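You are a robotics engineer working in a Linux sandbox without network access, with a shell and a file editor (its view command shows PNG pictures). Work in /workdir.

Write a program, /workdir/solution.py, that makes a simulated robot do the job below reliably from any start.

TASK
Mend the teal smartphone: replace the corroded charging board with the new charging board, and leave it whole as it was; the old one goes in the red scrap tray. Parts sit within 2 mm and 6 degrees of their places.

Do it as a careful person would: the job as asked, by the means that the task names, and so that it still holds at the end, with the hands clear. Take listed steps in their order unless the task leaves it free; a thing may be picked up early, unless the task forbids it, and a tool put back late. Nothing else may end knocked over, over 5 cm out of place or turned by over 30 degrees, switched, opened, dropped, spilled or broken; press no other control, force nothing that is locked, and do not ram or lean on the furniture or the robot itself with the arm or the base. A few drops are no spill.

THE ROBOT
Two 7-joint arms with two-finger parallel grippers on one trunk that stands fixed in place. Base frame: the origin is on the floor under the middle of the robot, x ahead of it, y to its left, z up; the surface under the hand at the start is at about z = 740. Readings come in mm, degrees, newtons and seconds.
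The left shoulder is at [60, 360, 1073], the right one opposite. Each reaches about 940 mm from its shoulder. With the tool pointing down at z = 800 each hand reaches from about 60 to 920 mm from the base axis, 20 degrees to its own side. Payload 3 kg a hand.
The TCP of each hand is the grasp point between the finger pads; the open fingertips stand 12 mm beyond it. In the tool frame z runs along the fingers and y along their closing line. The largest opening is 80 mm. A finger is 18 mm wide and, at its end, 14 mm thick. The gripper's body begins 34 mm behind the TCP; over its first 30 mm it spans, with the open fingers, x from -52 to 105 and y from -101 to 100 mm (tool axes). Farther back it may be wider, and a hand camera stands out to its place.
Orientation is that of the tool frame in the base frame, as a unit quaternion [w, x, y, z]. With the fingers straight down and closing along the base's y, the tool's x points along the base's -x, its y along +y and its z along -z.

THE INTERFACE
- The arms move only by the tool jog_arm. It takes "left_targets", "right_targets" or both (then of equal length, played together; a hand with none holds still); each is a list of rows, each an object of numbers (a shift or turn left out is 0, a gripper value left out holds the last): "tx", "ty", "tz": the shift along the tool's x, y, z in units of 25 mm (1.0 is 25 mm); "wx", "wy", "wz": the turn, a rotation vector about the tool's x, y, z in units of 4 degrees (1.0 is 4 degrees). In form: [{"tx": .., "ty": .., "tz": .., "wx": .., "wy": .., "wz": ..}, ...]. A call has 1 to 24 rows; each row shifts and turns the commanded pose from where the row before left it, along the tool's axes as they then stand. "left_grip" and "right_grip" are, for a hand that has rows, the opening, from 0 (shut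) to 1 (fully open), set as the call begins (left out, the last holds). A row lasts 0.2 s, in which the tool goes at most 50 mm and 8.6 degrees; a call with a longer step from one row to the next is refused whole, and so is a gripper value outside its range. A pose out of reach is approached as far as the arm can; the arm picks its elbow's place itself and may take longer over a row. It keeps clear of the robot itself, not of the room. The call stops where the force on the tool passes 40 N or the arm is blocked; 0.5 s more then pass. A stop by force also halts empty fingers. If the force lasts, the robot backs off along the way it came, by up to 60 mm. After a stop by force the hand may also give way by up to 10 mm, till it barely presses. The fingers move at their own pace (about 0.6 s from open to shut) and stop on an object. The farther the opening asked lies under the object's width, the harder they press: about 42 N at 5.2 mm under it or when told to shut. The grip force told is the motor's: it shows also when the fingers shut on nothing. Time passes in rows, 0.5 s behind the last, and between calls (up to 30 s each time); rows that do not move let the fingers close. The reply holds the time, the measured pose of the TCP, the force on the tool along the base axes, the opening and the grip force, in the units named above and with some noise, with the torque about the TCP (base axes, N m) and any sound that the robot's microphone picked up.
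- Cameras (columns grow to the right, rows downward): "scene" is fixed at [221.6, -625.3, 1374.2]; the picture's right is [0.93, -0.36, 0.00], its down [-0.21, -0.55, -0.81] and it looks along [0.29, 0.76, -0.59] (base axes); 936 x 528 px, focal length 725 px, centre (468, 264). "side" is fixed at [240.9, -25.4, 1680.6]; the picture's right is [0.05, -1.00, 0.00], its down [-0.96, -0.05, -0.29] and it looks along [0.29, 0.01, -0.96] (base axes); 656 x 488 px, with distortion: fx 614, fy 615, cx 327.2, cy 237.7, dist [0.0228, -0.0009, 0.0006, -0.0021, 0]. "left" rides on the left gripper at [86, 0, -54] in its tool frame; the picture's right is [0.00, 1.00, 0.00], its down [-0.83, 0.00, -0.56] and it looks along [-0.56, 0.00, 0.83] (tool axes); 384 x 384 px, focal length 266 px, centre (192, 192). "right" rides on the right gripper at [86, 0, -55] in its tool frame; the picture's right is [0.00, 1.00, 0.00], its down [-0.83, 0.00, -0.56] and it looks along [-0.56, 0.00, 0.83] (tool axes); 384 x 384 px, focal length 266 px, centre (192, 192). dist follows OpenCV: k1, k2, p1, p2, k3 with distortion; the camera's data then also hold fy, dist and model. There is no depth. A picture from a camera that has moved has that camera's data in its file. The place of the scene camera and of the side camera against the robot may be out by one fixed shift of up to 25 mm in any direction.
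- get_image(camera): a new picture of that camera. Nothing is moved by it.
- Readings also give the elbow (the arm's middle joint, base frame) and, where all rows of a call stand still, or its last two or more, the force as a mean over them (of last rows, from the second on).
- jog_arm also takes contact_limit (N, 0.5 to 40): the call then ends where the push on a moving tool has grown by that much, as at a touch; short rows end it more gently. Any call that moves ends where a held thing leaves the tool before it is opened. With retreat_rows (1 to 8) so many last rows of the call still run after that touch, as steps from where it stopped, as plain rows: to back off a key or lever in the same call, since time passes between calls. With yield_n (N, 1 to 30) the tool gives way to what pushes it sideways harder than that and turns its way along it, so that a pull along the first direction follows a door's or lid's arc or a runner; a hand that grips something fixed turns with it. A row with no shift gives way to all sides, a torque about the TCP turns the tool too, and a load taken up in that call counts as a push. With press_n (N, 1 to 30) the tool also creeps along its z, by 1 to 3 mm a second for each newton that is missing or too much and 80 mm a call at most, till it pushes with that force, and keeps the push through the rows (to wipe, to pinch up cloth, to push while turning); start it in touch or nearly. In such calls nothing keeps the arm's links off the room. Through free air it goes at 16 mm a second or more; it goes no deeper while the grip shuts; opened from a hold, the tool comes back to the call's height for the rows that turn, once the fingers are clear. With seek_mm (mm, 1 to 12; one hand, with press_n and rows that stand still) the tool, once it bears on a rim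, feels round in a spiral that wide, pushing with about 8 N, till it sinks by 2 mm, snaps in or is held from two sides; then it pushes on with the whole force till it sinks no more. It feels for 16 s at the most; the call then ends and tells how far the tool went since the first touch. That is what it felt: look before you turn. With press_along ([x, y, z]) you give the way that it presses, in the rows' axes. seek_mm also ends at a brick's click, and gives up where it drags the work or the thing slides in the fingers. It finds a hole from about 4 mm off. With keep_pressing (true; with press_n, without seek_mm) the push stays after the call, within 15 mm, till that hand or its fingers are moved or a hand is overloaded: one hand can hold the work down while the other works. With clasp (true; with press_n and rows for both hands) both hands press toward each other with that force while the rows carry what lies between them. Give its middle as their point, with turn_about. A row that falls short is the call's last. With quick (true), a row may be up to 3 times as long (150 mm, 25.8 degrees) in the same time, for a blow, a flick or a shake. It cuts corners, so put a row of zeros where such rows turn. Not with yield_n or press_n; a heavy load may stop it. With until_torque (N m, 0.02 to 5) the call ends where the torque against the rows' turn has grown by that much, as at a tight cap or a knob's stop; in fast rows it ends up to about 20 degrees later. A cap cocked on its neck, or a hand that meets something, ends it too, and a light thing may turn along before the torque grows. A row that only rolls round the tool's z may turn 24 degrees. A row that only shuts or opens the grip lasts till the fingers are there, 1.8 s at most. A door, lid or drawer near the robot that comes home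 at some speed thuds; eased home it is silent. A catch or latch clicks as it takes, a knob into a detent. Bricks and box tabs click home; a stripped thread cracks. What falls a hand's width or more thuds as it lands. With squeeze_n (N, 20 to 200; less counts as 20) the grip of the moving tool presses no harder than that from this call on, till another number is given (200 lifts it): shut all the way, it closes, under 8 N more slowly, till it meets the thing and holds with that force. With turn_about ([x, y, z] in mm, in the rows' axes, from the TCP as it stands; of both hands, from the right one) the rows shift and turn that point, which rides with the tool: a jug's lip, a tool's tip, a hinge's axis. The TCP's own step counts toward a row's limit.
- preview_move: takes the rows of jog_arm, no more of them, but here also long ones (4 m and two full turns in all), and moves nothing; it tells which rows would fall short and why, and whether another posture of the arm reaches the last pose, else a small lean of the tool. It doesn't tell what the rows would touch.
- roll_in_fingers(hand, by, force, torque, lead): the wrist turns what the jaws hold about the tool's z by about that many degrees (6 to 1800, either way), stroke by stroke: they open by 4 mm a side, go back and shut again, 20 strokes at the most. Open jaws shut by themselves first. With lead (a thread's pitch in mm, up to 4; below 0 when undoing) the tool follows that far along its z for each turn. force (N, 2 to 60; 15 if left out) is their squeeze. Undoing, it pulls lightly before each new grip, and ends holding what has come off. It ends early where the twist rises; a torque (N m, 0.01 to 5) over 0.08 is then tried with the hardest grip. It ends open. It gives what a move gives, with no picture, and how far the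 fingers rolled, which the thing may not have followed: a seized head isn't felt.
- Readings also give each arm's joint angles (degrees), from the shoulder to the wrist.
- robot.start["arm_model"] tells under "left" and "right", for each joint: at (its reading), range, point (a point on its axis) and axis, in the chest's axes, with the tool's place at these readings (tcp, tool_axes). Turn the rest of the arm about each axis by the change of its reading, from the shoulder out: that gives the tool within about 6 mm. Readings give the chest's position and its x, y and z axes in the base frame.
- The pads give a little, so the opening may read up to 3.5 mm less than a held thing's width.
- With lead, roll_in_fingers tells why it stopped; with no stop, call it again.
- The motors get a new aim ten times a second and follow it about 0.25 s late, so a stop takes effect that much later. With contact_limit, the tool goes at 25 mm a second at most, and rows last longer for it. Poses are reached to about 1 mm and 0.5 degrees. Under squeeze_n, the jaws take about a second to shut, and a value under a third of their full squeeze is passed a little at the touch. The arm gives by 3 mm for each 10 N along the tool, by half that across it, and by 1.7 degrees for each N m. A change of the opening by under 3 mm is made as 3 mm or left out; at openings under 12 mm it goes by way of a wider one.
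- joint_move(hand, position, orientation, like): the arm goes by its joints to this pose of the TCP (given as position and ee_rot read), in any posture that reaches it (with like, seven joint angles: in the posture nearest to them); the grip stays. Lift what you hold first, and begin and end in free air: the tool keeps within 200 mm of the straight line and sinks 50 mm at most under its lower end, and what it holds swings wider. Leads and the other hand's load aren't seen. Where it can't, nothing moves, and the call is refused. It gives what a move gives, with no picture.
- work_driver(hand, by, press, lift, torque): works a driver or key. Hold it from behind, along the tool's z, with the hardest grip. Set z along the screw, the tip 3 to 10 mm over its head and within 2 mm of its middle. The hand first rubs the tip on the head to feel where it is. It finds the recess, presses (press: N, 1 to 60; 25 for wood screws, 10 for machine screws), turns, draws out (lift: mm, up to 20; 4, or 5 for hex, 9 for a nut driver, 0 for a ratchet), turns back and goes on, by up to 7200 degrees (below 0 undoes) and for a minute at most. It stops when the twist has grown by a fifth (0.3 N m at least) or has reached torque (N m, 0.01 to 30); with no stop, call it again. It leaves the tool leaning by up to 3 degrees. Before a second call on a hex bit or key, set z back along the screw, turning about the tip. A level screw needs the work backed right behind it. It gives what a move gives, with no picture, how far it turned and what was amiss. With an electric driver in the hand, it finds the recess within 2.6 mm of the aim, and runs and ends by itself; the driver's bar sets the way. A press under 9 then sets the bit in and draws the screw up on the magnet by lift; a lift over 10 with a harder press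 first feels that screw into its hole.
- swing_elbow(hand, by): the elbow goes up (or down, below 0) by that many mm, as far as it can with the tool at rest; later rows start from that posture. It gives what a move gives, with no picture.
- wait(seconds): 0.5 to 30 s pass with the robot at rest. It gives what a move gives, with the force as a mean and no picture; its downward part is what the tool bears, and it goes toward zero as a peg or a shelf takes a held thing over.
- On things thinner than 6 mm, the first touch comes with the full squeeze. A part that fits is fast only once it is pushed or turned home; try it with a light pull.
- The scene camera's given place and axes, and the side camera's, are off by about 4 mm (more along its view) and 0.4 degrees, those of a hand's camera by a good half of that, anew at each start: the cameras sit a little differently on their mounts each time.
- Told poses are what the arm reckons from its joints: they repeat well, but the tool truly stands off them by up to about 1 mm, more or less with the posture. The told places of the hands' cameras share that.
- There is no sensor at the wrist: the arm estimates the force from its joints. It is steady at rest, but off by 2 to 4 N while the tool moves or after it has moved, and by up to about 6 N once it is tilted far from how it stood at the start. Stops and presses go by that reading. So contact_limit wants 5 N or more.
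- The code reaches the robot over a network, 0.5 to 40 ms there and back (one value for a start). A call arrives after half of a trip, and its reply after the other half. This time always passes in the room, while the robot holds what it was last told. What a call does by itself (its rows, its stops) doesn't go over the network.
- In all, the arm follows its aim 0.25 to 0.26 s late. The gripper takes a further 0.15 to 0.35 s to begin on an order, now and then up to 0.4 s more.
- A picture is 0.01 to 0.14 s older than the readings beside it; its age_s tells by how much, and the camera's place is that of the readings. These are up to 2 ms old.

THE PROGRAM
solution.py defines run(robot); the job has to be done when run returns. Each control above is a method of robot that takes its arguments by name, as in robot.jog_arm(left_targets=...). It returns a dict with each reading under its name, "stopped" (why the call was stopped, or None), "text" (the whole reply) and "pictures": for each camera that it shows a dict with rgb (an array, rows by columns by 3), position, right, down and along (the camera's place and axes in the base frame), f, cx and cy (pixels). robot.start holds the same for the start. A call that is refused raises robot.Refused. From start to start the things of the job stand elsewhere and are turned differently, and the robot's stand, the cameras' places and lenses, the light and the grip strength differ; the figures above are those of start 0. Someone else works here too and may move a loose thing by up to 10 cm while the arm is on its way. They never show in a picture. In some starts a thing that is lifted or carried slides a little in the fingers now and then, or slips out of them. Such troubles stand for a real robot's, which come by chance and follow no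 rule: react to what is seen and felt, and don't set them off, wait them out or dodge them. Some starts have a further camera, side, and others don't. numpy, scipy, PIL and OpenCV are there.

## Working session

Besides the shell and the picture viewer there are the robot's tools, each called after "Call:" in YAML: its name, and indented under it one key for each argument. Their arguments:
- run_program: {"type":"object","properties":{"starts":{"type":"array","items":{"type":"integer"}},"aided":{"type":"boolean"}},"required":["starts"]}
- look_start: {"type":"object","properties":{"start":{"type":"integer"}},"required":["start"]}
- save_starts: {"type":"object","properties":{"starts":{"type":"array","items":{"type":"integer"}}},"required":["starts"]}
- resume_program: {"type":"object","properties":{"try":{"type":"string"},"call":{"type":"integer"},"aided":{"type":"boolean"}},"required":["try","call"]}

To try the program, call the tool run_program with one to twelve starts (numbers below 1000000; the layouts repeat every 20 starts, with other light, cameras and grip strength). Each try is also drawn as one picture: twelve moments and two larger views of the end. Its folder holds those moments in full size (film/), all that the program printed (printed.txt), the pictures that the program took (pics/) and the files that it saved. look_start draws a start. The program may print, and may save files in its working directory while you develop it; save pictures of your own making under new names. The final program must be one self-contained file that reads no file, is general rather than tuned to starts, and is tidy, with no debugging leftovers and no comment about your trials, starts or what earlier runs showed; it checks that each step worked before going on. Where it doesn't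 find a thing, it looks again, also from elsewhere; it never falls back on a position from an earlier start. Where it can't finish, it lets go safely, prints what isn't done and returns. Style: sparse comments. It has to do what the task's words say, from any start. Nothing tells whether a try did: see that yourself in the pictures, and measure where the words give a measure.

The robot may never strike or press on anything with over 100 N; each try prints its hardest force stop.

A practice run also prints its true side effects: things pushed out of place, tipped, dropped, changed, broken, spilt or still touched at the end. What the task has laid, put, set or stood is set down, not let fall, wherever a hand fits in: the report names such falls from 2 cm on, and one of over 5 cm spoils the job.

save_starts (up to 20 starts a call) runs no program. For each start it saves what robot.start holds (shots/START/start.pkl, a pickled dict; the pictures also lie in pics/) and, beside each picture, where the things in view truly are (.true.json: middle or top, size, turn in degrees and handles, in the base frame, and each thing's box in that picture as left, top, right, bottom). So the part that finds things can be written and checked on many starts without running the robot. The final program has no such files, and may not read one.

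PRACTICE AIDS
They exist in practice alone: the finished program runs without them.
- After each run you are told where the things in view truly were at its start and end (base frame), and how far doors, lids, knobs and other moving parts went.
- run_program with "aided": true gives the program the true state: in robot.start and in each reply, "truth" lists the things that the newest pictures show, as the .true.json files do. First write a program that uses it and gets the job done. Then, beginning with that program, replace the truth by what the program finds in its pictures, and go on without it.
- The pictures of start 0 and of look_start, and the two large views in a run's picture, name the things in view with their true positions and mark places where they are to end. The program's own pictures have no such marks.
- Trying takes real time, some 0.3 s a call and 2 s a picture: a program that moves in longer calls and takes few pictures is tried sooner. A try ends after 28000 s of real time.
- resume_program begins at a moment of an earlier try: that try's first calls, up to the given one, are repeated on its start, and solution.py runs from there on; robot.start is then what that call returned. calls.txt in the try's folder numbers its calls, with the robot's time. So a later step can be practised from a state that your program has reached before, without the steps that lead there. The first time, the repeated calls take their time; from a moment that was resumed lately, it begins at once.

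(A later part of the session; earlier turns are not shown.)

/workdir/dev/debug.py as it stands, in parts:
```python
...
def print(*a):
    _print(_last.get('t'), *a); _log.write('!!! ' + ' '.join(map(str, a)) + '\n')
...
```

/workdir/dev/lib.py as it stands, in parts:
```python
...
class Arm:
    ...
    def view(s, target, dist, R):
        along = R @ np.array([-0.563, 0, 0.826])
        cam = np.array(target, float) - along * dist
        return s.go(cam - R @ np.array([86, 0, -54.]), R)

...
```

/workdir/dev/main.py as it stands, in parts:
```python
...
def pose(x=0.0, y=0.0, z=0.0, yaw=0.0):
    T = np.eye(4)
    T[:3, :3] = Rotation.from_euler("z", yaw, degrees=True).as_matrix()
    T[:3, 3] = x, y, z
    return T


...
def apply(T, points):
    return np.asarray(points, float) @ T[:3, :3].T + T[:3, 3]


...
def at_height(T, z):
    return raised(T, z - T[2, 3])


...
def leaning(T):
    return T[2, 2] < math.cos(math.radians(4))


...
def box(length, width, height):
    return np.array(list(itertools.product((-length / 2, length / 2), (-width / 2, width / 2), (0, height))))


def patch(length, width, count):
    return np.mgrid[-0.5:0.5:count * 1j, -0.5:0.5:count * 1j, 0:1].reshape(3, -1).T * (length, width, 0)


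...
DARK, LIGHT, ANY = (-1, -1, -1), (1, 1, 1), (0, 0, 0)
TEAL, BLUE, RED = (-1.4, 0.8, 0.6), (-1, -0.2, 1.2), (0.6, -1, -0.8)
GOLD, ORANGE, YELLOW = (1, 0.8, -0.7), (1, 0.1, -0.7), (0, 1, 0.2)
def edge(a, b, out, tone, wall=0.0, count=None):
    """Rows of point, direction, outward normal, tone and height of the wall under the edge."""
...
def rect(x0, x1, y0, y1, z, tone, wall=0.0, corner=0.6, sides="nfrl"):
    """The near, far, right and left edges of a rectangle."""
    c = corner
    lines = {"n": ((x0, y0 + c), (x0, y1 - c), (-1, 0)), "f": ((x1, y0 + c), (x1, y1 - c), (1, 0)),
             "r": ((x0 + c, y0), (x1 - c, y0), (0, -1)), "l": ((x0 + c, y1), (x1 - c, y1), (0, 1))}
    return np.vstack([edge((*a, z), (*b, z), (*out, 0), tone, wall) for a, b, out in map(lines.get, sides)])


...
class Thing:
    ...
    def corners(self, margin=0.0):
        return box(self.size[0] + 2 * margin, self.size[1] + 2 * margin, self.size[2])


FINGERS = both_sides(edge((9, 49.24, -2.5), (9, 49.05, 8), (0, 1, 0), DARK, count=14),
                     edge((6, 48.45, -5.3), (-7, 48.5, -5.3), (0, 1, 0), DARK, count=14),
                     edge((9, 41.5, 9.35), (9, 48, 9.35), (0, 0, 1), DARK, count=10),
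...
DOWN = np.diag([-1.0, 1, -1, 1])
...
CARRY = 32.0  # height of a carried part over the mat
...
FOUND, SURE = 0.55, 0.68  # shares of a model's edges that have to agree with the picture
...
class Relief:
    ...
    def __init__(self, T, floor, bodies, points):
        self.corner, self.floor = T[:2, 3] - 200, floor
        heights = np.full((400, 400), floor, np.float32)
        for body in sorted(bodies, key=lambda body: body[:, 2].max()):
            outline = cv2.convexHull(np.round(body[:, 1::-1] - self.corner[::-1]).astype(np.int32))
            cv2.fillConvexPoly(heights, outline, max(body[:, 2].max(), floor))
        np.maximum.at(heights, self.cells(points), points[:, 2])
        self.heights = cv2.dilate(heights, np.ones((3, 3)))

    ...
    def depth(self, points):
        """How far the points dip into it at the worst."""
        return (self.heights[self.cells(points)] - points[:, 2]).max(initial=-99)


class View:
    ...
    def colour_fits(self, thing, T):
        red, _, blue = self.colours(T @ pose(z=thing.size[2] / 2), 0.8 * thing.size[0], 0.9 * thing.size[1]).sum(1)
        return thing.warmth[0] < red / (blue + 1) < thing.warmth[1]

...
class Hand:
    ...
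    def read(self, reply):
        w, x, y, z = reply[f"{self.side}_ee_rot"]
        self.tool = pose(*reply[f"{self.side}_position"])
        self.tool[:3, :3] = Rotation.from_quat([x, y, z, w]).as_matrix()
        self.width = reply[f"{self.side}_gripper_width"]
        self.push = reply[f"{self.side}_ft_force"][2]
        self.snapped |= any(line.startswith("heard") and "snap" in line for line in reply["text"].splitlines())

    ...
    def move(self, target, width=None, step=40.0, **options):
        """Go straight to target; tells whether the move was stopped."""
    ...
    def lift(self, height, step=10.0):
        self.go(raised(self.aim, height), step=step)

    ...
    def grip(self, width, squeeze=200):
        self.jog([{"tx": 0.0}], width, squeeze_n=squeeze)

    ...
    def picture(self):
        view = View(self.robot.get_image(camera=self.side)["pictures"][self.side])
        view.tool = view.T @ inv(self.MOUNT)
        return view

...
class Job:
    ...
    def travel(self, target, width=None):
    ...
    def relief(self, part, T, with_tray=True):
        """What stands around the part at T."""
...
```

```bash
cd /workdir; sed -n 380,740p dev/main.py
```

```text
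    def reaches(self, *poses):
        return all(math.hypot(T[0, 3] - 60, T[1, 3] - 360 * self.sign) < REACH for T in poses)

    def limit(self, yaw):
        """The nearest yaw that the wrist can take."""
        middle = -30 * self.sign
        return middle + np.clip(wrapped(yaw - middle), -105, 105)

    def can_turn(self, tool):
        yaw = yaw_of(tool @ DOWN)
        return abs(wrapped(self.limit(yaw) - yaw)) < 0.01

    def jog(self, rows, width=None, **options):
        options[f"{self.side}_targets"] = rows
        if width is not None:
            options[f"{self.side}_grip"] = float(width) / 80
        reply = self.robot.jog_arm(**options)
        self.read(reply)
        if reply["stopped"] and "as was asked" not in reply["stopped"]:
            self.aim = self.tool
        if self.held and self.width < self.hold - 5:
            part, self.held, self.aim = self.held, None, self.tool
            raise Mishap(f"the {part.name} slipped out")
        return reply["stopped"]

    def move(self, target, width=None, step=40.0, **options):
        """Go straight to target; tells whether the move was stopped."""
        start, way = self.aim, gap(target, self.aim)
        yaws = [self.limit(yaw_of(T @ DOWN)) for T in (start, target)]
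        if abs(yaws[1] - yaws[0]) > 150:
            return self.move(pose(*(start[:3, 3] + way[:3] / 2), np.mean(yaws)) @ DOWN, width, step) or self.move(target, width, step)
        count = max(1, math.ceil(norm(way[:3]) / step), math.ceil(norm(way[3:]) / 7.5))
        rows = []
        for i in range(count):
            back = nudged(start, way * i / count)[:3, :3].T / count
            row = np.r_[back @ way[:3] / 25, back @ way[3:] / 4]
            rows.append(dict(zip(("tx", "ty", "tz", "wx", "wy", "wz"), map(float, row))))
        self.aim = target
        for i in range(0, count, 24):
            if self.jog(rows[i:i + 24], width, **options):
                if self.aim is target:
                    done = (self.tool[:3, 3] - start[:3, 3]) @ way[:3] / max(way[:3] @ way[:3], 1e-6)
                    self.aim = nudged(start, way * np.clip(done, 0, 1))
                return True
        return False

    def go(self, target, width=None, step=40.0):
        for tolerance in (3, 5):
            if self.move(target, width, step):
                raise Mishap("the hand was stopped on its way")
            miss = gap(self.tool, target)
            if norm(miss[:3]) < tolerance and norm(miss[3:]) < tolerance / 2:
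                return
            self.aim = self.tool
        raise Mishap("the hand did not get where it should")

    def lift(self, height, step=10.0):
        self.go(raised(self.aim, height), step=step)

    def lower(self, z, tolerance=1.0, way=(0, 0, 1)):
        """Go down to z or until something pushes back; tells how far above z the tool ends."""
        free, stop = self.push, math.inf
        for _ in range(8):
            if self.move(pose(*np.multiply(way, (z - self.tool[2, 3]) / way[2])) @ self.aim, step=1.5, contact_limit=8):
                if self.tool[2, 3] > stop - 0.5:
                    break
                stop = self.tool[2, 3]
            if self.push - free > 4 or abs(self.tool[2, 3] - z) < tolerance:
                break
        return self.tool[2, 3] - z

    def settle(self, target, tolerance):
        """The joints stick over short ways, so repeat the approach until the reading is on target."""
        self.go(target, step=10)
        for attempt in range(12):
            error = gap(target, self.tool)
            if norm(error[:2]) < tolerance * (1 + attempt / 12):
                break
            aim = nudged(self.aim, (*(0.7 * error[:2]), 0, 0, 0, 0))
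            self.go(raised(aim, 2))
            self.go(aim)

    def grip(self, width, squeeze=200):
        self.jog([{"tx": 0.0}], width, squeeze_n=squeeze)

    def loosen(self):
        self.held = None
        self.move(at_height(self.aim, max(self.aim[2, 3], self.tool[2, 3])), min(self.width + 7, 80))

    def press(self):
        """Push along the fingers, ever harder until a snap is heard, then ease off."""
        for force in (10, 14, 18, 22, 26, 30, 30):
            if not self.snapped:
                self.jog([{"tx": 0.0}] * 4, press_n=force)
        self.ease()

    def ease(self):
        self.jog([{"tx": 0.0}] * 8, press_n=1)
        self.aim = at_height(self.aim, self.tool[2, 3])

    def picture(self):
        view = View(self.robot.get_image(camera=self.side)["pictures"][self.side])
        view.tool = view.T @ inv(self.MOUNT)
        return view

    def look(self):
        view = self.picture()
        view.T = view.tool @ self.mount
        view.rgb *= self.balance
        view.hide_fingers(view.tool, self.width)
        return view

    def calibrate(self):
        """Find how the camera sits on its mount, and its colour cast, from how it sees the open fingers."""
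        self.grip(80)
        view = self.picture()
        starts = [view.tool @ pose(*shift) for shift in itertools.product((-3.5, 0, 3.5), repeat=3)]
        T, score = view.fit(FINGERS, view.tool, (3, 3, 3, 0.2, 0.2, 0.2), starts)
        if score < FOUND:
            raise Mishap("the camera does not show the fingers clearly")
        shanks = apply(T, list(itertools.product([11.5], (-59, -55, 55, 59), (-18, -22, -26))))
        grey = np.median(view.sample(view.project(shanks)[None])[0], axis=0)
        self.mount, self.balance = inv(T) @ view.T, grey.mean() / grey


def viewpoint(T, height):
    """Upright tool pose whose camera looks at T from that high."""
    return pose(T[0, 3] + 85.5 - 0.47 * height, T[1, 3], T[2, 3] + height - 54.5) @ DOWN


class Job:
    def __init__(self, robot):
        self.hands = [Hand(robot, side) for side in ("left", "right")]
        self.hand = self.hands[0]
        self.poses = {}
        self.inside = {HOUSING, BATTERY, SPEAKER, OLD}
        self.mat = MAT_GUESS
        self.bench = None  # the phone's first place; the leaflet stands behind it
        self.spot = None  # bare mat for the part in the hand
        self.nominal = None  # that part's intended pose in the tool's frame
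        self.droop = 0  # how far it may hang down from there
        self.clutter = np.empty((0, 3))  # unknown things around the part last measured
        self.bumps = []  # where the fingers were stopped on their way to it
        self.draws = 0  # how often the tray has been drawn aside

    def seat(self, part):
        return self.poses[CLAMP] @ pose(*part.seat)

    def place_of(self, thing):
        return self.seat(thing) if thing in self.inside else self.poses.get(thing)

    def travel(self, target, width=None):
        hand = self.hand
        floor = self.mat + CARRY + FINGERTIP + 2 + (self.droop if hand.held else 0)
        step, way = 20.0 if hand.held else 40.0, gap(target, hand.aim)
        if norm(way[:2]) > 6 or norm(way[3:]) > 8:
            if hand.aim[2, 3] < floor - 1:
                hand.go(at_height(hand.aim, floor), step=10)
            if target[2, 3] < floor:
                hand.go(at_height(target, floor), width, step)
        hand.go(target, width, 6 if target[2, 3] < floor else step)

    def park(self, hand):
        top = max(self.mat + 300, hand.aim[2, 3])
        hand.go(at_height(level(hand.aim @ DOWN) @ DOWN, top))
        hand.go(pose(400, 450 * hand.sign, top) @ DOWN)

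    def use(self, *poses):
        """Bring in a hand that reaches all these poses, if there is one."""
        able = [hand for hand in (self.hand, *self.hands) if hand.reaches(*poses)]
        if able and able[0] is not self.hand:
            self.park(self.hand)
            self.hand = able[0]
            self.travel(viewpoint(poses[0], 270))
            self.hand.calibrate()
        return bool(able)

    def find_phone(self):
        self.park(self.hands[1])
        for mat, x, y in itertools.product(MAT_GUESS + np.array([0, 35, -35]), (560, 400, 720), (100, -120, 320)):
            self.hand.go(viewpoint(pose(x, y, mat), 370))
            if self.hand.mount is None:
                self.hand.calibrate()
            first, score = self.hand.look().find(CLOSED, pose(x, y, mat), 280, (5, 5, 20, 0.5, 0.5, 5))
            if score < FOUND:
                continue
            # A picture of the phone would not stay in place when seen from elsewhere.
            self.hand.go(pose(-40, 80 * np.sign(first[1, 3] - y)) @ self.hand.aim)
            T, score = self.hand.look().fit(CLOSED.edges, first, (5, 5, 20, 0.5, 0.5, 5))
            if score > FOUND + 0.1 and norm(gap(T, first)[:2]) < 10:
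                self.poses[CLAMP] = self.bench = level(T)
                self.mat = T[2, 3]
                self.travel(viewpoint(T, 270))
                self.hand.calibrate()
                return self.locate(CLAMP)
        raise Mishap("the phone is not to be seen")

    def overviews(self, near):
        """Pictures of the bench from above, starting at near."""
        grid = [pose(x, y) @ self.bench for x in (-90, 40) for y in (0, -170, 170, -320, 320)]
        for T in [near] + sorted(grid, key=lambda T: norm(gap(T, near)[:2])):
            T = pose(min(T[0, 3], self.bench[0, 3] + 80), T[1, 3], self.mat)
            if self.use(viewpoint(T, 270)):
                self.travel(viewpoint(T, 270), 80)
                yield self.hand.look(), T

    def guesses(self, thing):
        last = self.poses.get(thing)
        if last is not None:
            yield last
        for view, middle in self.overviews(self.bench if last is None else last):
            self.hide_twin(view, thing)
            for height in (0,) if thing in (CLAMP, TRAY) else (3, 20):
                T, score = view.find(self.model(thing), raised(middle, height), 210, (5, 5, 5, 1, 1, 5))
                if score > FOUND - 0.1 and T[0, 3] < self.bench[0, 3] + 150:
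                    yield level(T)

    def model(self, thing):
        return CLOSED if thing is CLAMP and HOUSING in self.inside else thing

    def hide_twin(self, view, thing):
        """The two boards share most of their edges."""
        for twin in BOARDS:
            if thing in BOARDS and twin is not thing and twin in self.poses:
                view.hide(apply(self.place_of(twin), twin.corners(1)))

    def measure(self, view, thing, guess):
        if thing in (CLAMP, TRAY):
            T, score = view.find(self.model(thing), guess, 40, (5, 5, 5, 0.15, 0.15, 5))
            if self.model(thing) is CLAMP and abs(wrapped(yaw_of(T) - yaw_of(self.poses[CLAMP]))) > 90:
                T = T @ pose(yaw=180)
            return level(T), score > FOUND
        self.hide_twin(view, thing)
        free = (5, 5, 10, 15, 15, 5)
        T, score = view.find(thing, level(guess), 45, (5, 5, 10, 1, 1, 5))
        fits = [view.fit(thing.edges, T, free, [T, *leans(T, 14)])]
        if fits[0][1] < 0.85:
            fits += [view.find(thing, plane, 45, free, 2) for plane in leans(level(guess), 15, 30, 45)]
        for tilted, better in sorted(fits, key=lambda fit: -fit[1]):
            above = apply(tilted, thing.corners())[:, 2].min() - self.mat
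            if better > max(score + 0.05, SURE) and leaning(tilted) and -3 < above < 30 and view.colour_fits(thing, tilted):
                return tilted, True
        if -4.2 < T[2, 3] - self.mat < 2.5:
            T = view.fit(thing.edges, at_height(level(T), self.mat), (3, 3, 0.5, 0.2, 0.2, 3))[0]
        return level(T), score > SURE

    def locate(self, thing, goal=None):
        """Measure thing from close above it; search the bench if it is not where it was."""
        for T, aside in zip(self.guesses(thing), itertools.cycle((0, 0, 30, -30))):  # glare differs from the side
            for _ in range(3):
                if not self.use(T):
                    break
                if thing in (CLAMP, TRAY):
                    self.travel(viewpoint(pose(0, aside) @ T, 180), 80)
                else:
                    self.approach(thing, pose(0, aside) @ T, goal)
                guess, view = T, self.hand.look()
                T, found = self.measure(view, thing, guess)
                if not found:
                    break
                if norm(gap(T, guess)[:3]) < 8 and (thing is TRAY or abs(gap(T, guess)[5]) < 10):
                    self.poses[thing] = T
                    if thing is CLAMP:
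                        self.mat = T[2, 3]
                    elif thing is not TRAY:
                        self.clutter = self.clutter_in(view, T)
                    return T
        raise Mishap(f"the {thing.name} is not to be seen")

    def clutter_in(self, view, T):
        """Points on the tops of the dark, unknown things around T, such as the rests."""
        for thing in {*self.poses, *self.inside}:
            view.hide(apply(self.place_of(thing), thing.corners(1.5)))
        points = apply(pose(*T[:2, 3], self.mat), patch(200, 200, 135))
        dark = np.ones(len(points), bool)
        for height in (0, 3):
            uv = view.project(points + (0, 0, height))
            colour, seen = view.sample(uv[None])[0], view.sees(uv)
            dark &= seen & (colour < 0.41 * np.median(colour[seen], axis=0)).all(1)
        return points[dark] + (0, 0, 6.3)

    def track_phone(self, view):
        T, score = view.fit(self.model(CLAMP).edges, self.poses[CLAMP], (3, 3, 0.8, 0.15, 0.15, 2))
        if score < FOUND - 0.1:
            raise Mishap("the phone has moved")
        self.poses[CLAMP] = level(T)

    def free_spot(self, part, hands):
        """The nearest patch of bare mat with room for the part and the fingers."""
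        phone, start = at_height(self.poses[CLAMP], self.mat), self.place_of(part)
        cells, step = 150, 2.0
        axis = step * np.arange(-cells, cells + 1)
        grid = apply(phone, np.dstack([*np.meshgrid(axis, axis, indexing="ij"), np.zeros((len(axis),) * 2)]))
        cost = norm(grid - start[:3, 3], axis=2)
        if part is not NEW:
            cost -= 0.4 * norm(grid - self.poses[NEW][:3, 3], axis=2)
        for view, _ in self.overviews(pose(-60) @ phone):
            for thing, T in self.poses.items():
                if thing is not part or not self.on_mat(start):
                    view.hide(apply(T, thing.corners()))
            plan, seen = view.plan(phone, cells, step)
            view.hide(apply(start, part.corners(4)))
            under = self.on_mat(start) & ~view.plan(phone, cells, step)[1]
            around = seen & (norm(grid - phone[:3, 3], axis=2) < 170)
            if around.sum() < 3000:
                continue
            shade = cv2.GaussianBlur(plan, (0, 0), 1) / np.median(plan[around], axis=0)
            bare = seen & (under | (np.ptp(shade, axis=2) < 0.16 * shade.mean(2)) & (shade.mean(2) > 0.62))
            room = np.ones([int((length + (56 if length == part.span else 44)) / step) for length in part.size[:2]], np.uint8)
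            free = (cv2.erode(bare.astype(np.uint8), room, borderValue=0) > 0) & (grid[..., 0] < self.bench[0, 3] + 50)
            for point in grid[free][np.argsort(cost[free])]:
                spot = pose(*point, yaw_of(phone))
                if all(hand.reaches(spot) for hand in hands):
                    return spot
        raise Mishap(f"there is no room for the {part.name}")

    def grasps(self, part, T, goal):
        """Ways to grip the part at T, the better ones first."""
        hand, options = self.hand, []
        choices = [(0, -0.2, 0.2, -0.38, 0.38), (0, 0.2, 0.4), (0, 90)] if part not in BOARDS else [(0,)] * 3
        for along, up, cross, flip in itertools.product(*choices, (0, 180)):
            turn = part.turn + cross
            length, span = part.size[1::-1] if turn % 180 else part.size[:2]
            grip = pose(yaw=turn + flip) @ pose(along * length, 0, part.tip + up * part.size[2]) @ DOWN
            tips = T @ grip
            if span > 65 or not hand.can_turn(tips):
                continue
            pitch, roll = np.degrees(np.arctan(tips[2, :2] / tips[2, 2]))
            low = pose(0, math.copysign(span / 2, roll))
            for unpitch, unroll in itertools.product(*([0] if abs(a) < 4 else [0, a / 3, 2 * a / 3] for a in (pitch, roll))):
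                tool = nudged(tips @ low, (0, 0, 0, *(unpitch * tips[:3, 1] - unroll * tips[:3, 0])))
                tool = tool @ inv(low) @ pose(z=-FINGERTIP)
                cost = 6 * abs(along) + 3 * up + cross / 40 + (abs(roll) + abs(unpitch) + 3 * abs(unroll)) / 10
                cost += 0.5 * (goal is not None and not hand.can_turn(goal @ grip))
                plain = not (along or cross or unpitch or unroll)
                options += [(cost, Grasp(tool, span, span + 12, plain)), (cost + 1, Grasp(tool, span, span + 7, plain))]
        return [grasp for _, grasp in sorted(options, key=lambda option: option[0])]

    def relief(self, part, T, with_tray=True):
        """What stands around the part at T."""
        phone, tray = self.poses[CLAMP], self.poses[TRAY]
        bodies = [apply(phone, box(*size)) for size in ((166, 92, 9.4), (148, 40, 17), (124, 60, 19))]
        bodies += [apply(phone @ pose(41), box(38, 54, 24)), apply(self.bench @ pose(250), box(200, 900, 30))]
        bodies += [apply(self.place_of(other), other.corners()) for other in PARTS if other is not part]
        if with_tray:
            bodies += [apply(tray @ pose(48.5 * side), box(3, 76, 20)) for side in (-1, 1)]
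            bodies += [apply(tray @ pose(0, 36.5 * side), box(100, 3, 20)) for side in (-1, 1)]
        floor = min(self.mat, apply(T, part.corners())[:, 2].min())
        return Relief(T, floor, bodies, np.vstack([self.clutter, *self.bumps[1:]]))  # one bump may be chance

    def plan_grasp(self, part, T, goal, relief):
        """The best grasp that keeps clear of everything, or else the one that comes nearest to it."""
        tried = []
        for grasp in self.grasps(part, T, goal):
            depth = relief.depth(grasp.points())
            if depth < -0.5:
                return grasp
            grasp.clear = depth < 0.3
            tried.append((depth, grasp))
        return min(tried, key=lambda trial: trial[0])[1]
```

```bash
cd /workdir; sed -n 740,1080p dev/main.py
```

```text
        return min(tried, key=lambda trial: trial[0])[1]

    def approach(self, part, T, goal):
        tool = self.grasps(part, level(T), goal)[0].tool
        top = apply(T, part.corners())[:, 2].max()
        self.travel(at_height(tool, max(top + 26, self.mat + 50)), part.span + 12)

    def draw_tray(self, T):
        """Draw the tray a little away from T, by its far wall."""
        self.draws += 1
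        tray = self.locate(TRAY)
        away = -(inv(tray) @ T)[:2, 3]
        away /= norm(away)
        hand, tool = self.hand, pose(*tray[:2, 3], self.mat + 11 + FINGERTIP) @ DOWN
        fingers = np.abs(tray[:2, :2].T) @ (9, 14)
        way = (((47, 35) - fingers) / np.maximum(np.abs(away), 0.01)).min() + 14
        self.travel(raised(tool, 20), 0)
        if hand.lower(tool[2, 3]) > 3:
            raise Mishap("the fingers do not get into the tray")
        hand.move(pose(*(way * tray[:2, :2] @ away)) @ hand.aim, step=4, contact_limit=12)
        hand.go(pose(*(-4 * tray[:2, :2] @ away)) @ hand.aim)
        self.locate(TRAY)

    def pusher(self, part, T, yaw, way, relief):
        """The pose, if there is one, from which the shut fingers can push the part that far toward its own yaw."""
        frame = pose(*T[:2, 3], 0, yaw_of(T) + yaw)
        rear = apply(inv(frame) @ T, part.corners())[:, 0].min() - 4
        top = (T @ pose(yaw=yaw) @ pose(-part.size[yaw // 90 % 2] / 2, 0, part.size[2]))[2, 3]
        for turn, length, width in ((0, 18, 28), (180, 18, 28), (90, 28, 18), (270, 28, 18)):
            z = relief.depth(apply(frame @ pose(rear + (way + 4 - length) / 2), patch(length + way + 4, width, 30))) + 1.5
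            tool = frame @ pose(rear - length / 2, 0, z + FINGERTIP, turn) @ DOWN
            if z < top - 1.8 and self.hand.can_turn(tool):
                return tool

    def shoves(self, part, T, goal):
        """For each side of the part, the shift that is to give the fingers room and the pose to push from; best first."""
        relief, options = self.relief(part, T), {}
        underside = patch(part.size[0] - 5, part.size[1] - 5, 20)
        propped = underside[apply(T, underside)[:, 2] > self.mat + 8]
        for yaw in (0, 90, 180, 270):
            for way in (12, 24, 36, 48, 60):
                shift = way * pose(yaw=yaw_of(T) + yaw)[:3, 0]
                there = pose(*shift) @ T
                if relief.depth(apply(there, underside)) > max(relief.depth(apply(T, underside)), 0) + 2:
                    break
                if relief.depth(apply(at_height(level(there), self.mat), underside)) < 1:
                    there = at_height(level(there), self.mat)
                elif relief.depth(apply(there, propped)) < relief.depth(apply(T, propped)) - 3:
                    continue  # it would sink, and no one knows how
                clear, tool = self.plan_grasp(part, there, goal, relief).clear, self.pusher(part, T, yaw, way, relief)
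                options[yaw] = way + 70 * (tool is None) if clear else 300 + 70 * (tool is None) - way, shift, tool
                if clear:
                    break
        return [option[1:] for option in sorted(options.values(), key=lambda option: option[0])]

    def shove(self, part, T, shift, tool):
        """Slide the part with the shut fingers: from behind it, or else by rubbing on its top."""
        hand, ahead, top = self.hand, shift / norm(shift), apply(T, part.corners())[:, 2].max()
        if tool is not None:
            self.travel(at_height(tool, top + FINGERTIP + 8), 0)
            hand.grip(0)
            if hand.lower(tool[2, 3], 0.5) < 2:
                hand.move(pose(*(shift + 6 * ahead)) @ hand.aim, step=4, contact_limit=10)
                hand.move(pose(*(-3 * ahead)) @ hand.aim)
        else:
            yaw = min((math.degrees(math.atan2(y, x)) for x, y, _ in (ahead, -ahead)), key=abs)
            self.travel(pose(*(T[:2, 3] + 3 * ahead[:2]), top + FINGERTIP + 8, hand.limit(yaw)) @ DOWN, 0)
            hand.grip(0)
            if hand.lower(T[2, 3] + FINGERTIP + 1.5) > 1:
                hand.move(pose(*(30 * ahead)) @ hand.aim, step=3, press_n=7)
                hand.ease()
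        hand.aim = level(hand.tool @ DOWN) @ DOWN
        hand.go(at_height(hand.aim, top + FINGERTIP + 10), step=6)

    def reach_for(self, part, goal):
        """Measure the part, make room around it if need be, and give its pose and a grasp."""
        if part in self.inside:
            self.use(self.seat(part))
            self.approach(part, self.seat(part), goal)
            self.track_phone(self.hand.look())
            return self.seat(part), self.grasps(part, self.seat(part), goal)[0]
        T, vain = None, 0
        for _ in range(7):
            before, T = T, self.locate(part, goal)
            grasp = self.plan_grasp(part, T, goal, self.relief(part, T))
            if grasp.clear:
                return T, grasp
            outside = (np.abs((inv(self.poses[TRAY]) @ T)[:2, 3]) > (50, 38)).any()
            if outside and self.draws < 3 and self.plan_grasp(part, T, goal, self.relief(part, T, False)).clear:
                self.draw_tray(T)
            elif shoves := self.shoves(part, T, goal):
                vain = vain + 1 if before is not None and norm(gap(T, before)) < 4 else 0
                self.shove(part, T, *shoves[vain % len(shoves)])
            self.use(T, goal)
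        raise Mishap(f"there is no room for the fingers beside the {part.name}")

    def feel_top(self, part, tool):
        """How much higher than reckoned the part is, from a touch on its top."""
        hand = self.hand
        hand.go(raised(tool, 8), 0, step=10)
        hand.grip(0)
        error = hand.lower(tool[2, 3] + part.size[2] - part.tip - 3) - 3
        if abs(error) > 2.2:
            raise Mishap(f"the {part.name} is not under the fingertips")
        hand.lift(8)
        return error

    def pick(self, part, goal):
        """Grip and lift the part; tells whether that grip serves to fit it."""
        T, grasp = self.reach_for(part, goal)
        hand, tool, board = self.hand, grasp.tool, part in BOARDS
        self.poses[part], self.nominal, self.droop = T, inv(tool) @ T, 0 if grasp.plain else 0.17 * max(part.size)
        if leaning(T) or not grasp.plain:
            self.travel(tool @ pose(z=-25))
        # A board rolls in the pads if gripped a little too deep, and escapes if too shallow.
        if board and not leaning(T):
            tool = raised(tool, self.feel_top(part, tool))
        if abs(hand.width - grasp.opening) > 2:
            hand.grip(grasp.opening)
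        hand.settle(tool @ pose(z=-8), 0.6)
        if hand.lower(tool[2, 3], 0.3 if board else 0.6, tool[:3, 2]) > (1 if board else 2.5):
            self.bumps.append(apply(hand.tool @ inv(grasp.tool), grasp.fingertips()))
            raise Mishap(f"the fingers do not get down beside the {part.name}")
        # A hard grip can jolt a clipped part out and in again, and it then sits much tighter.
        hand.grip(0, 20 if board or part in self.inside else 200)
        if not -4 < hand.width - grasp.span < 1.5:
            raise Mishap(f"the fingers missed the {part.name}")
        hand.held, hand.hold, self.bumps = part, hand.width, []
        self.inside.discard(part)
        hand.lift(12, step=2.5)
        if hand.push < -8:
            hand.lift(-12, step=1.5)
            hand.loosen()
            raise Mishap(f"the {part.name} does not come loose")
        if leaning(T):
            hand.lift(max(self.mat + CARRY + self.droop - apply(hand.aim @ self.nominal, part.corners())[:, 2].min(), 0))
        return grasp.plain

    def grip_on(self, part):
        """The held part's pose in the tool's frame, seen against the bare mat."""
        view = self.hand.look()
        starts = [view.tool @ nudged(self.nominal, (x, 0, z, 0, pitch, 0))
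                  for x, z, pitch in itertools.product((-5, -2.5, 0, 2.5, 5), (0, 3), (-8, 0, 8))]
        T, score = view.fit(part.edges, view.tool @ self.nominal, (4, 4, 3, 8, 8, 2), starts)
        grip = inv(view.tool) @ T
        off = gap(grip, self.nominal)
        if score < FOUND or norm(off[:3]) > 4 or abs(off[3]) > 11 or abs(off[4]) > 7:
            raise Mishap(f"the {part.name} sits askew in the fingers")
        if not self.hand.can_turn(self.fitting(part, grip)):
            raise Mishap(f"the {part.name} has to be gripped the other way round")
        return grip

    def hover(self, T, height):
        """Hold the part that high over T, turned like it as far as the wrist goes."""
        yaw = yaw_of(T @ inv(self.nominal) @ DOWN)
        self.travel(T @ pose(z=height, yaw=self.hand.limit(yaw) - yaw) @ inv(self.nominal))

    def lay(self, part, T):
        hand = self.hand
        self.hover(T, 12)
        hand.lower((T @ inv(self.nominal))[2, 3], 0.6)
        self.poses[part] = at_height(level(hand.tool @ self.nominal), T[2, 3])
        hand.loosen()
        hand.lift(20)

    def on_mat(self, T):
        return T[2, 3] < self.mat + 1.5

    def fetch(self, part, goal):
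        """Take the part into a hand that can bring it to goal; failing that, toward the other hand."""
        start = self.place_of(part)
        able = [hand for hand in (self.hand, *self.hands) if hand.reaches(start, goal)]
        grasp = able and self.on_mat(start) and self.plan_grasp(part, start, goal, self.relief(part, start))
        if grasp and grasp.plain and grasp.clear:
            self.spot = at_height(level(start), self.mat)
        else:
            self.spot = self.free_spot(part, able[:1] or self.hands)
        self.use(start, goal)
        plain = self.pick(part, goal)
        if not self.hand.reaches(goal):
            raise Mishap(f"the {part.name} has to change hands")
        return plain

    def set_aside(self, part):
        if part in self.inside or not self.on_mat(self.locate(part)):
            self.fetch(part, self.seat(part))
            self.lay(part, self.spot)
            if not self.on_mat(self.locate(part)):
                raise Mishap(f"the {part.name} does not lie on the mat")

    def tray_holds_something(self):
        tray = self.locate(TRAY)
        red, green, blue = self.hand.look().colours(raised(tray, 6), 84, 60)
        other = np.maximum(green, blue)
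        foreign = (other > 0.6 * red) & (np.abs(green - blue) > 0.2 * other)  # neither red nor glare
        return foreign.sum() > 0.02 * len(red)

    def scrapped(self):
        filled = self.tray_holds_something()
        if OLD in self.inside:
            return False
        try:
            T = self.locate(OLD)
        except Mishap:
            if filled:
                return True  # it lies face down
            raise
        return (np.abs(apply(inv(self.poses[TRAY]) @ T, OLD.corners())) < (49, 37, 20)).all()

    def scrap(self):
        if self.scrapped():
            return
        self.fetch(OLD, pose(*self.poses[TRAY][:2, 3], self.mat, yaw_of(self.place_of(OLD))))
        hand, tray = self.hand, self.poses[TRAY]
        floor = pose(*tray[:2, 3], self.mat + 4, yaw_of(hand.aim @ self.nominal))
        self.hover(floor, CARRY - 3)
        view = hand.look()
        view.hide(apply(view.tool @ self.nominal, OLD.corners(1)))
        T, score = view.fit(TRAY.edges, tray, (5, 5, 1, 0.2, 0.2, 3))
        if score < FOUND - 0.15 or not view.colour_fits(TRAY, T):
            raise Mishap("the tray has moved")
        self.lay(OLD, floor)
        if not self.scrapped():
            raise Mishap("the corroded board is not in the tray")

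    def fitting(self, part, grip):
        """Tool pose that seats the held part, with the closing line kept level."""
        seat = self.seat(part)
        tool = seat @ inv(grip)
        tool = nudged(tool, (0, 0, 0, *(math.degrees(math.asin(tool[2, 1])) * tool[:3, 0])))
        tool[:3, 3] += apply(seat, part.key) - apply(tool @ grip, part.key)
        return raised(tool, seat[2, 3] - apply(tool @ grip, part.corners())[:, 2].min())

    def align(self, part, grip, bias):
        """Bring the part to just over its guides; gives the tool's height with the part seated."""
        hand = self.hand
        self.travel(raised(self.fitting(part, grip), part.lead + 5))
        for attempt in range(4):
            view = hand.look()
            view.hide(apply(view.tool @ grip, part.corners(0.5)))
            self.track_phone(view)
            shift = self.seat(part)[:3, :2] @ (bias[0] + part.shy, bias[1])
            error = gap(pose(*shift) @ self.fitting(part, grip), view.tool)
            seated = nudged(hand.tool, error)
            if attempt and norm(error[:2]) < 0.4:
                break
            hand.settle(raised(seated, part.lead + 1.5), 0.3)
        return seated[2, 3]

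    def looks_seated(self, part):
        self.approach(part, self.seat(part), None)
        view = self.hand.look()
        self.track_phone(view)
        T, score = view.fit(part.edges, self.seat(part), (2, 2, 0.2, 0.2, 0.2, 2))
        self.poses[part] = T
        error = gap(T, self.seat(part))
        return score > FOUND and norm(error[:2]) < 1.0 and abs(error[5]) < 1.5

    def install(self, part):
        self.locate(part, self.seat(part))
        if not self.fetch(part, self.seat(part)):
            raise Mishap(f"the {part.name} needs a better grip")
        hand = self.hand
        hand.snapped = False
        for attempt, bias in enumerate(((0, 0), (0, 0), (0.6, 0), (-0.6, 0), (0, 0.6), (0, -0.6))):
            if attempt or leaning(self.poses[part]) or self.poses[part][2, 3] > self.mat + 9:
                self.hover(self.spot, 12)
            z = self.align(part, self.grip_on(part), bias)
            if hand.lower(z - 1) - 1 < part.slack:
                break
            hand.go(at_height(hand.aim, z + part.lead + 3), step=3)
        else:
            raise Mishap(f"the {part.name} does not go into its guides")
        if part.snaps:
            hand.press()
        self.poses[part] = self.seat(part)
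        hand.loosen()
        hand.lift(20)
        if part.snaps and not hand.snapped:
            raise Mishap(f"the {part.name} has not snapped in")
        if not part.snaps and not self.looks_seated(part):
            raise Mishap(f"the {part.name} is not in its seat")
        self.inside.add(part)

    def recover(self):
        hand = self.hand
        if hand.held:
            self.lay(hand.held, self.spot)
        else:
            hand.loosen()
            hand.go(at_height(hand.aim, max(hand.aim[2, 3], self.mat + 60)), step=10)

    def persist(self, step, *args):
        for attempt in range(8):
            try:
                if attempt:
                    self.recover()
                    for thing in (TRAY, CLAMP):
                        if thing in self.poses:
                            self.locate(thing)
                return step(*args)
            except Mishap as mishap:
                print(f"{mishap}; trying again")
        raise Mishap("too many tries")

    def withdraw(self):
        try:
            self.recover()
        except Mishap:
            self.hand.lower(self.mat + FINGERTIP + 2)
            self.hand.loosen()
        self.park(self.hand)

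    def steps(self):
        yield "find the phone", self.find_phone
        for thing in (NEW, TRAY):
            yield f"find the {thing.name}", self.locate, thing
        for part in (HOUSING, BATTERY, SPEAKER):
            yield f"take out the {part.name}", self.set_aside, part
        yield "put the corroded board in the scrap tray", self.scrap
        for part in (NEW, SPEAKER, BATTERY, HOUSING):
            yield f"fit the {part.name}", self.install, part
        yield "check the scrap tray", self.scrap


def run(robot):
    job = Job(robot)
    steps = list(job.steps())
    try:
        while steps:
            job.persist(*steps[0][1:])
            steps.pop(0)
        print("The phone is mended.")
    except (Mishap, robot.Refused) as trouble:
        print(f"Giving up ({trouble}). Not done: {'; '.join(step[0] for step in steps)}.")
    with contextlib.suppress(Mishap, robot.Refused):
        job.withdraw()
```

```bash
cd /workdir; awk 'length>120{print FILENAME": "FNR": "length": "$0}' dev/main.py; python3 -m pyflakes dev/main.py 2>&1 | head; grep -n "#" dev/main.py | cut -c1-170; cat dev/mkd.sh; cat dev/inj.py
```

```text
dev/main.py: 156: 129: JAW = np.vstack([rect(-74, -62.1, -20, 20, 17.05, LIGHT, 6.95, sides="nlr"), rect(-74, -62.1, -20, 20, 17.05, LIGHT, sides="f")])
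dev/main.py: 170: 121:     rect(-10.4, 10.4, -24.8, 24.8, 6, DARK, 6, 3.5, "flr"), edge((-10.4, -11, 6), (-10.4, 11, 6), (-1, 0, 0), DARK, 1.3),
dev/main.py: 177: 121:     rect(-7.5, 7.5, -22.8, 22.8, 0.8, BLUE, 0.8, 1.5, "l"), rect(-7.5, 7.5, -11.25, 11.25, 4, GOLD, corner=1, sides="l"),
dev/main.py: 238: 124:         self.T[:3, :3] = Rotation.from_matrix(np.column_stack([picture[k] for k in ("right", "down", "along")])).as_matrix()
dev/main.py: 411: 134:             return self.move(pose(*(start[:3, 3] + way[:3] / 2), np.mean(yaws)) @ DOWN, width, step) or self.move(target, width, step)
dev/main.py: 621: 124:             if better > max(score + 0.05, SURE) and leaning(tilted) and -3 < above < 30 and view.colour_fits(thing, tilted):
dev/main.py: 689: 126:             room = np.ones([int((length + (56 if length == part.span else 44)) / step) for length in part.size[:2]], np.uint8)
dev/main.py: 710: 125:             for unpitch, unroll in itertools.product(*([0] if abs(a) < 4 else [0, a / 3, 2 * a / 3] for a in (pitch, roll))):
dev/main.py: 769: 122:             z = relief.depth(apply(frame @ pose(rear + (way + 4 - length) / 2), patch(length + way + 4, width, 30))) + 1.5
dev/main.py: 775: 122:         """For each side of the part, the shift that is to give the fingers room and the pose to push from; best first."""
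dev/main.py: 875: 121:             hand.lift(max(self.mat + CARRY + self.droop - apply(hand.aim @ self.nominal, part.corners())[:, 2].min(), 0))
python3.13: No module named pyflakes
78:# Colour steps from the outside of an edge to its inside.
134:    seat: tuple = (0, 0, 0)  # in the clamp's frame
135:    key: tuple = (0, 0, 0)  # the point that has to meet its guides
136:    shy: float = 0.0  # it is aimed this much along x, clear of its neighbour's edge
137:    lead: float = 0.0  # height over the seat at which it meets them
138:    slack: float = 2.0  # it is in its guides once it is this close to the seat
139:    tip: float = 1.0  # height of the fingertips over its underside when gripped
140:    turn: float = 0.0  # the hand's yaw against it
142:    warmth: tuple = (0, math.inf)  # bounds on red over blue in its looks
188:CARRY = 32.0  # height of a carried part over the mat
190:FOUND, SURE = 0.55, 0.68  # shares of a model's edges that have to agree with the picture
202:    plain: bool  # the part can be fitted with it
518:        self.bench = None  # the phone's first place; the leaflet stands behind it
519:        self.spot = None  # bare mat for the part in the hand
520:        self.nominal = None  # that part's intended pose in the tool's frame
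521:        self.droop = 0  # how far it may hang down from there
522:        self.clutter = np.empty((0, 3))  # unknown things around the part last measured
523:        self.bumps = []  # where the fingers were stopped on their way to it
524:        self.draws = 0  # how often the tray has been drawn aside
567:            # A picture of the phone would not stay in place when seen from elsewhere.
629:        for T, aside in zip(self.guesses(thing), itertools.cycle((0, 0, 30, -30))):  # glare differs from the side
729:        return Relief(T, floor, bodies, np.vstack([self.clutter, *self.bumps[1:]]))  # one bump may be chance
788:                    continue  # it would sink, and no one knows how
854:        # A board rolls in the pads if gripped a little too deep, and escapes if too shallow.
863:        # A hard grip can jolt a clipped part out and in again, and it then sits much tighter.
934:        foreign = (other > 0.6 * red) & (np.abs(green - blue) > 0.2 * other)  # neither red nor glare
945:                return True  # it lies face down
#!/bin/bash
cat /workdir/dev/main.py /workdir/dev/debug.py "$@" > /workdir/solution.py

# ---- dev-only: drop parts on the way ----
import random, os
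_rng = random.Random(os.urandom(8))
_P = {'housing': 0.6, 'battery': 0.5, 'speaker': 0.5, 'corroded board': 0.6, 'new board': 0.6}
_done = {}
_move = Hand.move
def _mv(self, target, width=None, step=40.0, **o):
    way = gap(target, self.aim)
    if self.held and norm(way[:2]) > 80 and not o:
        part = self.held
        key = (part.name, len(_last.get('sounds', [])), _last.get('phase'))
        if key not in _done:
            _done[key] = _rng.random() < _P[part.name]
            if _done[key]:
                f = _rng.uniform(0.15, 0.8)
                _move(self, nudged(self.aim, way * f), None, step)
                self.held = None
                _move(self, nudged(self.aim, way * 10 / norm(way[:2])), self.width + 10, 5)
                _print(f'INJECT {part.name} f={f:.2f}'); _log.write(f'INJECT {part.name} f={f:.2f} at {_short(self.tool)}\n')
                raise Mishap('slipped')
    return _move(self, target, width, step, **o)
Hand.move = _mv
_persist = Job.persist
def _ps(self, step, *a):
    _last['phase'] = (step.__name__, a); return _persist(self, step, *a)
Job.persist = _ps
```

```bash
cd /workdir; cat dev/debug.py; python3 - <<'E'
import re,collections
src=open('dev/main.py').read()
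names=set(re.findall(r'def (\w+)',src))|set(re.findall(r'self\.(\w+)',src))|set(re.findall(r'^([A-Z_]+)\b',src,re.M))
for n in sorted(names):
    c=len(re.findall(r'\b'+n+r'\b',src))
    if c<=2: print(n,c,end='; ')
E
```

```text
# ---- dev-only tracing ----
import functools, pickle, traceback
np.set_printoptions(suppress=True, linewidth=170, precision=2)
_n = [0]
def tilt_of(T): return math.degrees(math.acos(np.clip(T[2, 2], -1, 1)))
_last = {}
def _short(a):
    if isinstance(a, Thing): return a.name
    if isinstance(a, np.ndarray) and a.shape == (4, 4):
        T = a @ DOWN if a[2, 2] < 0 else a
        return f"({a[0,3]:.1f},{a[1,3]:.1f},{a[2,3]:.1f} y{yaw_of(T):.1f} t{tilt_of(T):.1f})"
    if isinstance(a, np.ndarray): return str(a)
    if isinstance(a, (tuple, list)): return '[' + ' '.join(map(_short, a)) + ']'
    if isinstance(a, (float, np.floating)): return f'{a:.2f}'
    if isinstance(a, (View, Hand)): return ''
    if isinstance(a, Grasp): return f'{_short(a.tool)} span{a.span} open{a.opening} plain={a.plain} clear={a.clear}'
    return str(a)
def _trace(cls, name, extra=None):
    f = getattr(cls, name)
    @functools.wraps(f)
    def g(self, *a, **k):
        r = f(self, *a, **k)
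        _log.write(f"{_last.get('t')} #{_last.get('calls')} {name} {' '.join(map(_short, a))} -> {_short(r)} {extra(self, r, *a) if extra else ''}\n"); _log.flush()
        return r
    setattr(cls, name, g)
_log = open('log.txt', 'w')
_read = Hand.read
def _r(self, reply):
    _read(self, reply); _last['t'] = reply['t']
    _last['calls'] = _last.get('calls', -2) + 1
    h = [l for l in reply['text'].split('\n') if 'heard' in l]
    if h or reply['stopped']: _log.write(f"{reply['t']}    {h} stopped={reply['stopped']} z={self.tool[2,3]} F={reply[self.side+'_ft_force']} w={self.width}\n")
    if h: _last.setdefault('sounds', []).append(h[0].split(':', 1)[1].strip()[:12])
Hand.read = _r
_pic = Hand.picture
def _p(self):
    v = _pic(self); _n[0] += 1; v.n = _n[0]; v.items = []; _last['view'] = v; _last['calls'] += 1
    _last.setdefault('views', []).append(v); v.width = self.width
    return v
Hand.picture = _p
_fit = View.fit
_depth = [0]
def _f(self, edges, guess, spread, *a, **k):
    r = _fit(self, edges, guess, spread, *a, **k)
    if not _depth[0]:
        name = next((t.name for t in (CLAMP, CLOSED, TRAY, HOUSING, BATTERY, SPEAKER, OLD, NEW) if t.edges is edges), 'fingers')
        self.items.append((name, edges, r[0]))
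        _log.write(f"      pic{self.n} fit {name} {_short(r)} d={gap(r[0], guess)}\n")
    return r
View.fit = _f
_find = View.find
def _fd(self, thing, *a):
    _depth[0] += 1; r = _find(self, thing, *a); _depth[0] -= 1
    if len(a) < 4: self.items.append((thing.name, thing.edges, r[0])); _log.write(f"      pic{self.n} find {thing.name} {_short(r)}\n")
    return r
View.find = _fd
_trace(Hand, 'lower', lambda s, r, *a: f'F={s.push}')
_trace(Hand, 'press', lambda s, r, *a: f'z={s.tool[2,3]} F={s.push}')
_trace(Hand, 'grip', lambda s, r, *a: f'w={s.width} z={s.tool[2,3]}')
_trace(Hand, 'settle', lambda s, r, *a: f'err={gap(a[0], s.tool)}')
for _m in ('locate', 'free_spot', 'pick', 'lay', 'align', 'looks_seated', 'scrap', 'install', 'set_aside', 'recover', 'draw_tray', 'shove', 'reach_for', 'measure', 'feel_top'): _trace(Job, _m)
_trace(Job, 'grip_on', lambda s, r, *a: f'off={gap(r, s.nominal)}')
_print = print
def print(*a):
    _print(_last.get('t'), *a); _log.write('!!! ' + ' '.join(map(str, a)) + '\n')
_run = run
def run(robot):
    try:
        _run(robot)
    finally:
        _print('sounds', _last.get('sounds'))
        pickle.dump([dict(n=v.n, rgb=v.rgb.clip(0, 255).astype(np.uint8), T=v.T, tool=v.tool, f=v.f, centre=v.centre, hidden=v.hidden, items=v.items, width=v.width) for v in _last.get('views', [])], open('views.pkl', 'wb'))
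        _log.close()
_measure = Job.measure
def _ms(self, view, thing, guess):
    r = _measure(self, view, thing, guess); view.items.append((thing.name, self.model(thing).edges, r[0]))
    if leaning(r[0]): _depth[0] += 1; _log.write(f"      lean score {view.fit(thing.edges, r[0], (.1,) * 6)[1]:.2f}\n"); _depth[0] -= 1
    return r
Job.measure = _ms
FINGERS 2; MOUNT 2; PARTS 2; REACH 2; align 2; candidates 2; centre 2; clutter_in 2; draw_tray 2; feel_top 2; find_phone 2; free_spot 2; grip_on 2; guesses 2; hide_fingers 2; install 2; looks_seated 2; match 2; measure 2; persist 2; pick 2; press 2; pusher 2; reach_for 2; response 2; run 2; set_aside 2; shove 2; tray_holds_something 2; withdraw 2; 
```

```bash
cd /workdir; python3 - <<'E'
p='dev/main.py'; s=open(p).read()
def rep(a,b):
    global s
    assert s.count(a)==1,(s.count(a),a)
    s=s.replace(a,b)
rep('''JAW = np.vstack([rect(-74, -62.1, -20, 20, 17.05, LIGHT, 6.95, sides="nlr"), rect(-74, -62.1, -20, 20, 17.05, LIGHT, sides="f")])''',
'''JAW = np.vstack([rect(-74, -62.1, -20, 20, 17.05, LIGHT, 6.95, sides="nlr"),
                 rect(-74, -62.1, -20, 20, 17.05, LIGHT, sides="f")])''')
rep('''    rect(-10.4, 10.4, -24.8, 24.8, 6, DARK, 6, 3.5, "flr"), edge((-10.4, -11, 6), (-10.4, 11, 6), (-1, 0, 0), DARK, 1.3),
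    rect(-7.45, 5.85, -11.1, 11.1, 6, LIGHT),
''','''    rect(-10.4, 10.4, -24.8, 24.8, 6, DARK, 6, 3.5, "flr"),
    edge((-10.4, -11, 6), (-10.4, 11, 6), (-1, 0, 0), DARK, 1.3), rect(-7.45, 5.85, -11.1, 11.1, 6, LIGHT),
''')
rep('''    rect(-7.5, 7.5, -22.8, 22.8, 0.8, BLUE, 0.8, 1.5, "l"), rect(-7.5, 7.5, -11.25, 11.25, 4, GOLD, corner=1, sides="l"),
''','''    rect(-7.5, 7.5, -22.8, 22.8, 0.8, BLUE, 0.8, 1.5, "l"),
    rect(-7.5, 7.5, -11.25, 11.25, 4, GOLD, corner=1, sides="l"),
''')
rep('''        self.T[:3, :3] = Rotation.from_matrix(np.column_stack([picture[k] for k in ("right", "down", "along")])).as_matrix()
''','''        axes = np.column_stack([picture[name] for name in ("right", "down", "along")])
        self.T[:3, :3] = Rotation.from_matrix(axes).as_matrix()
''')
rep('''            return self.move(pose(*(start[:3, 3] + way[:3] / 2), np.mean(yaws)) @ DOWN, width, step) or self.move(target, width, step)
''','''            halfway = pose(*(start[:3, 3] + way[:3] / 2), np.mean(yaws)) @ DOWN
            return self.move(halfway, width, step) or self.move(target, width, step)
''')
rep('''            above = apply(tilted, thing.corners())[:, 2].min() - self.mat
            if better > max(score + 0.05, SURE) and leaning(tilted) and -3 < above < 30 and view.colour_fits(thing, tilted):
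''','''            rests = -3 < thing.heights(tilted).min() - self.mat < 30
            if better > max(score + 0.05, SURE) and leaning(tilted) and rests and view.colour_fits(thing, tilted):
''')
rep('''            room = np.ones([int((length + (56 if length == part.span else 44)) / step) for length in part.size[:2]], np.uint8)
            free = (cv2.erode(bare.astype(np.uint8), room, borderValue=0) > 0) & (grid[..., 0] < self.bench[0, 3] + 50)
''','''            free = cv2.erode(bare.astype(np.uint8), np.ones(room, np.uint8), borderValue=0) > 0
            free &= grid[..., 0] < self.bench[0, 3] + 50
''')
rep('''        cost = norm(grid - start[:3, 3], axis=2)
''','''        room = [int((length + (56 if length == part.span else 44)) / step) for length in part.size[:2]]
        cost = norm(grid - start[:3, 3], axis=2)
''')
rep('''            for unpitch, unroll in itertools.product(*([0] if abs(a) < 4 else [0, a / 3, 2 * a / 3] for a in (pitch, roll))):
''','''            rightings = [[0] if abs(angle) < 4 else [0, angle / 3, 2 * angle / 3] for angle in (pitch, roll)]
            for unpitch, unroll in itertools.product(*rightings):
''')
rep('''            z = relief.depth(apply(frame @ pose(rear + (way + 4 - length) / 2), patch(length + way + 4, width, 30))) + 1.5
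''','''            swept = apply(frame @ pose(rear + (way + 4 - length) / 2), patch(length + way + 4, width, 30))
            z = relief.depth(swept) + 1.5
''')
rep('''"""For each side of the part, the shift that is to give the fingers room and the pose to push from; best first."""''',
    '''"""For each side of the part, a shift that gives the fingers room and the pose to push from; best first."""''')
rep('''            hand.lift(max(self.mat + CARRY + self.droop - apply(hand.aim @ self.nominal, part.corners())[:, 2].min(), 0))
''','''            hand.lift(max(self.mat + CARRY + self.droop - part.heights(hand.aim @ self.nominal).min(), 0))
''')
rep('''        return box(self.size[0] + 2 * margin, self.size[1] + 2 * margin, self.size[2])
''','''        return box(self.size[0] + 2 * margin, self.size[1] + 2 * margin, self.size[2])

    def heights(self, T):
        return apply(T, self.corners())[:, 2]
''')
rep('floor = min(self.mat, apply(T, part.corners())[:, 2].min())','floor = min(self.mat, part.heights(T).min())')
rep('''        top = apply(T, part.corners())[:, 2].max()
        self.travel(at_height(tool, max(top + 26, self.mat + 50)), part.span + 12)''','''        self.travel(at_height(tool, max(part.heights(T).max() + 26, self.mat + 50)), part.span + 12)''')
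rep('shift / norm(shift), apply(T, part.corners())[:, 2].max()','shift / norm(shift), part.heights(T).max()')
rep('seat[2, 3] - apply(tool @ grip, part.corners())[:, 2].min())','seat[2, 3] - part.heights(tool @ grip).min())')
rep('self.corner, self.floor = T[:2, 3] - 200, floor','self.corner = T[:2, 3] - 200')
rep('# it would sink, and no one knows how','# it would slide off its prop')
rep("        # A board rolls in the pads if gripped a little too deep, and escapes if too shallow.\n","        # The thin boards leave little play in the depth of the grip.\n")
rep("        # A hard grip can jolt a clipped part out and in again, and it then sits much tighter.\n        hand.grip(0, 20 if board or part in self.inside else 200)\n",
    "        hand.grip(0, 20 if board or part in self.inside else 200)  # gently on boards and on clipped parts\n")
open(p,'w').write(s)
E
awk 'length>120{print FILENAME": "FNR": "length": "$0}' dev/main.py; python3 -c "import ast;ast.parse(open('/workdir/dev/main.py').read())"; cp dev/main.py dev/main_034.py; bash dev/mkd.sh dev/inj.py
```

```text
(no output)
```

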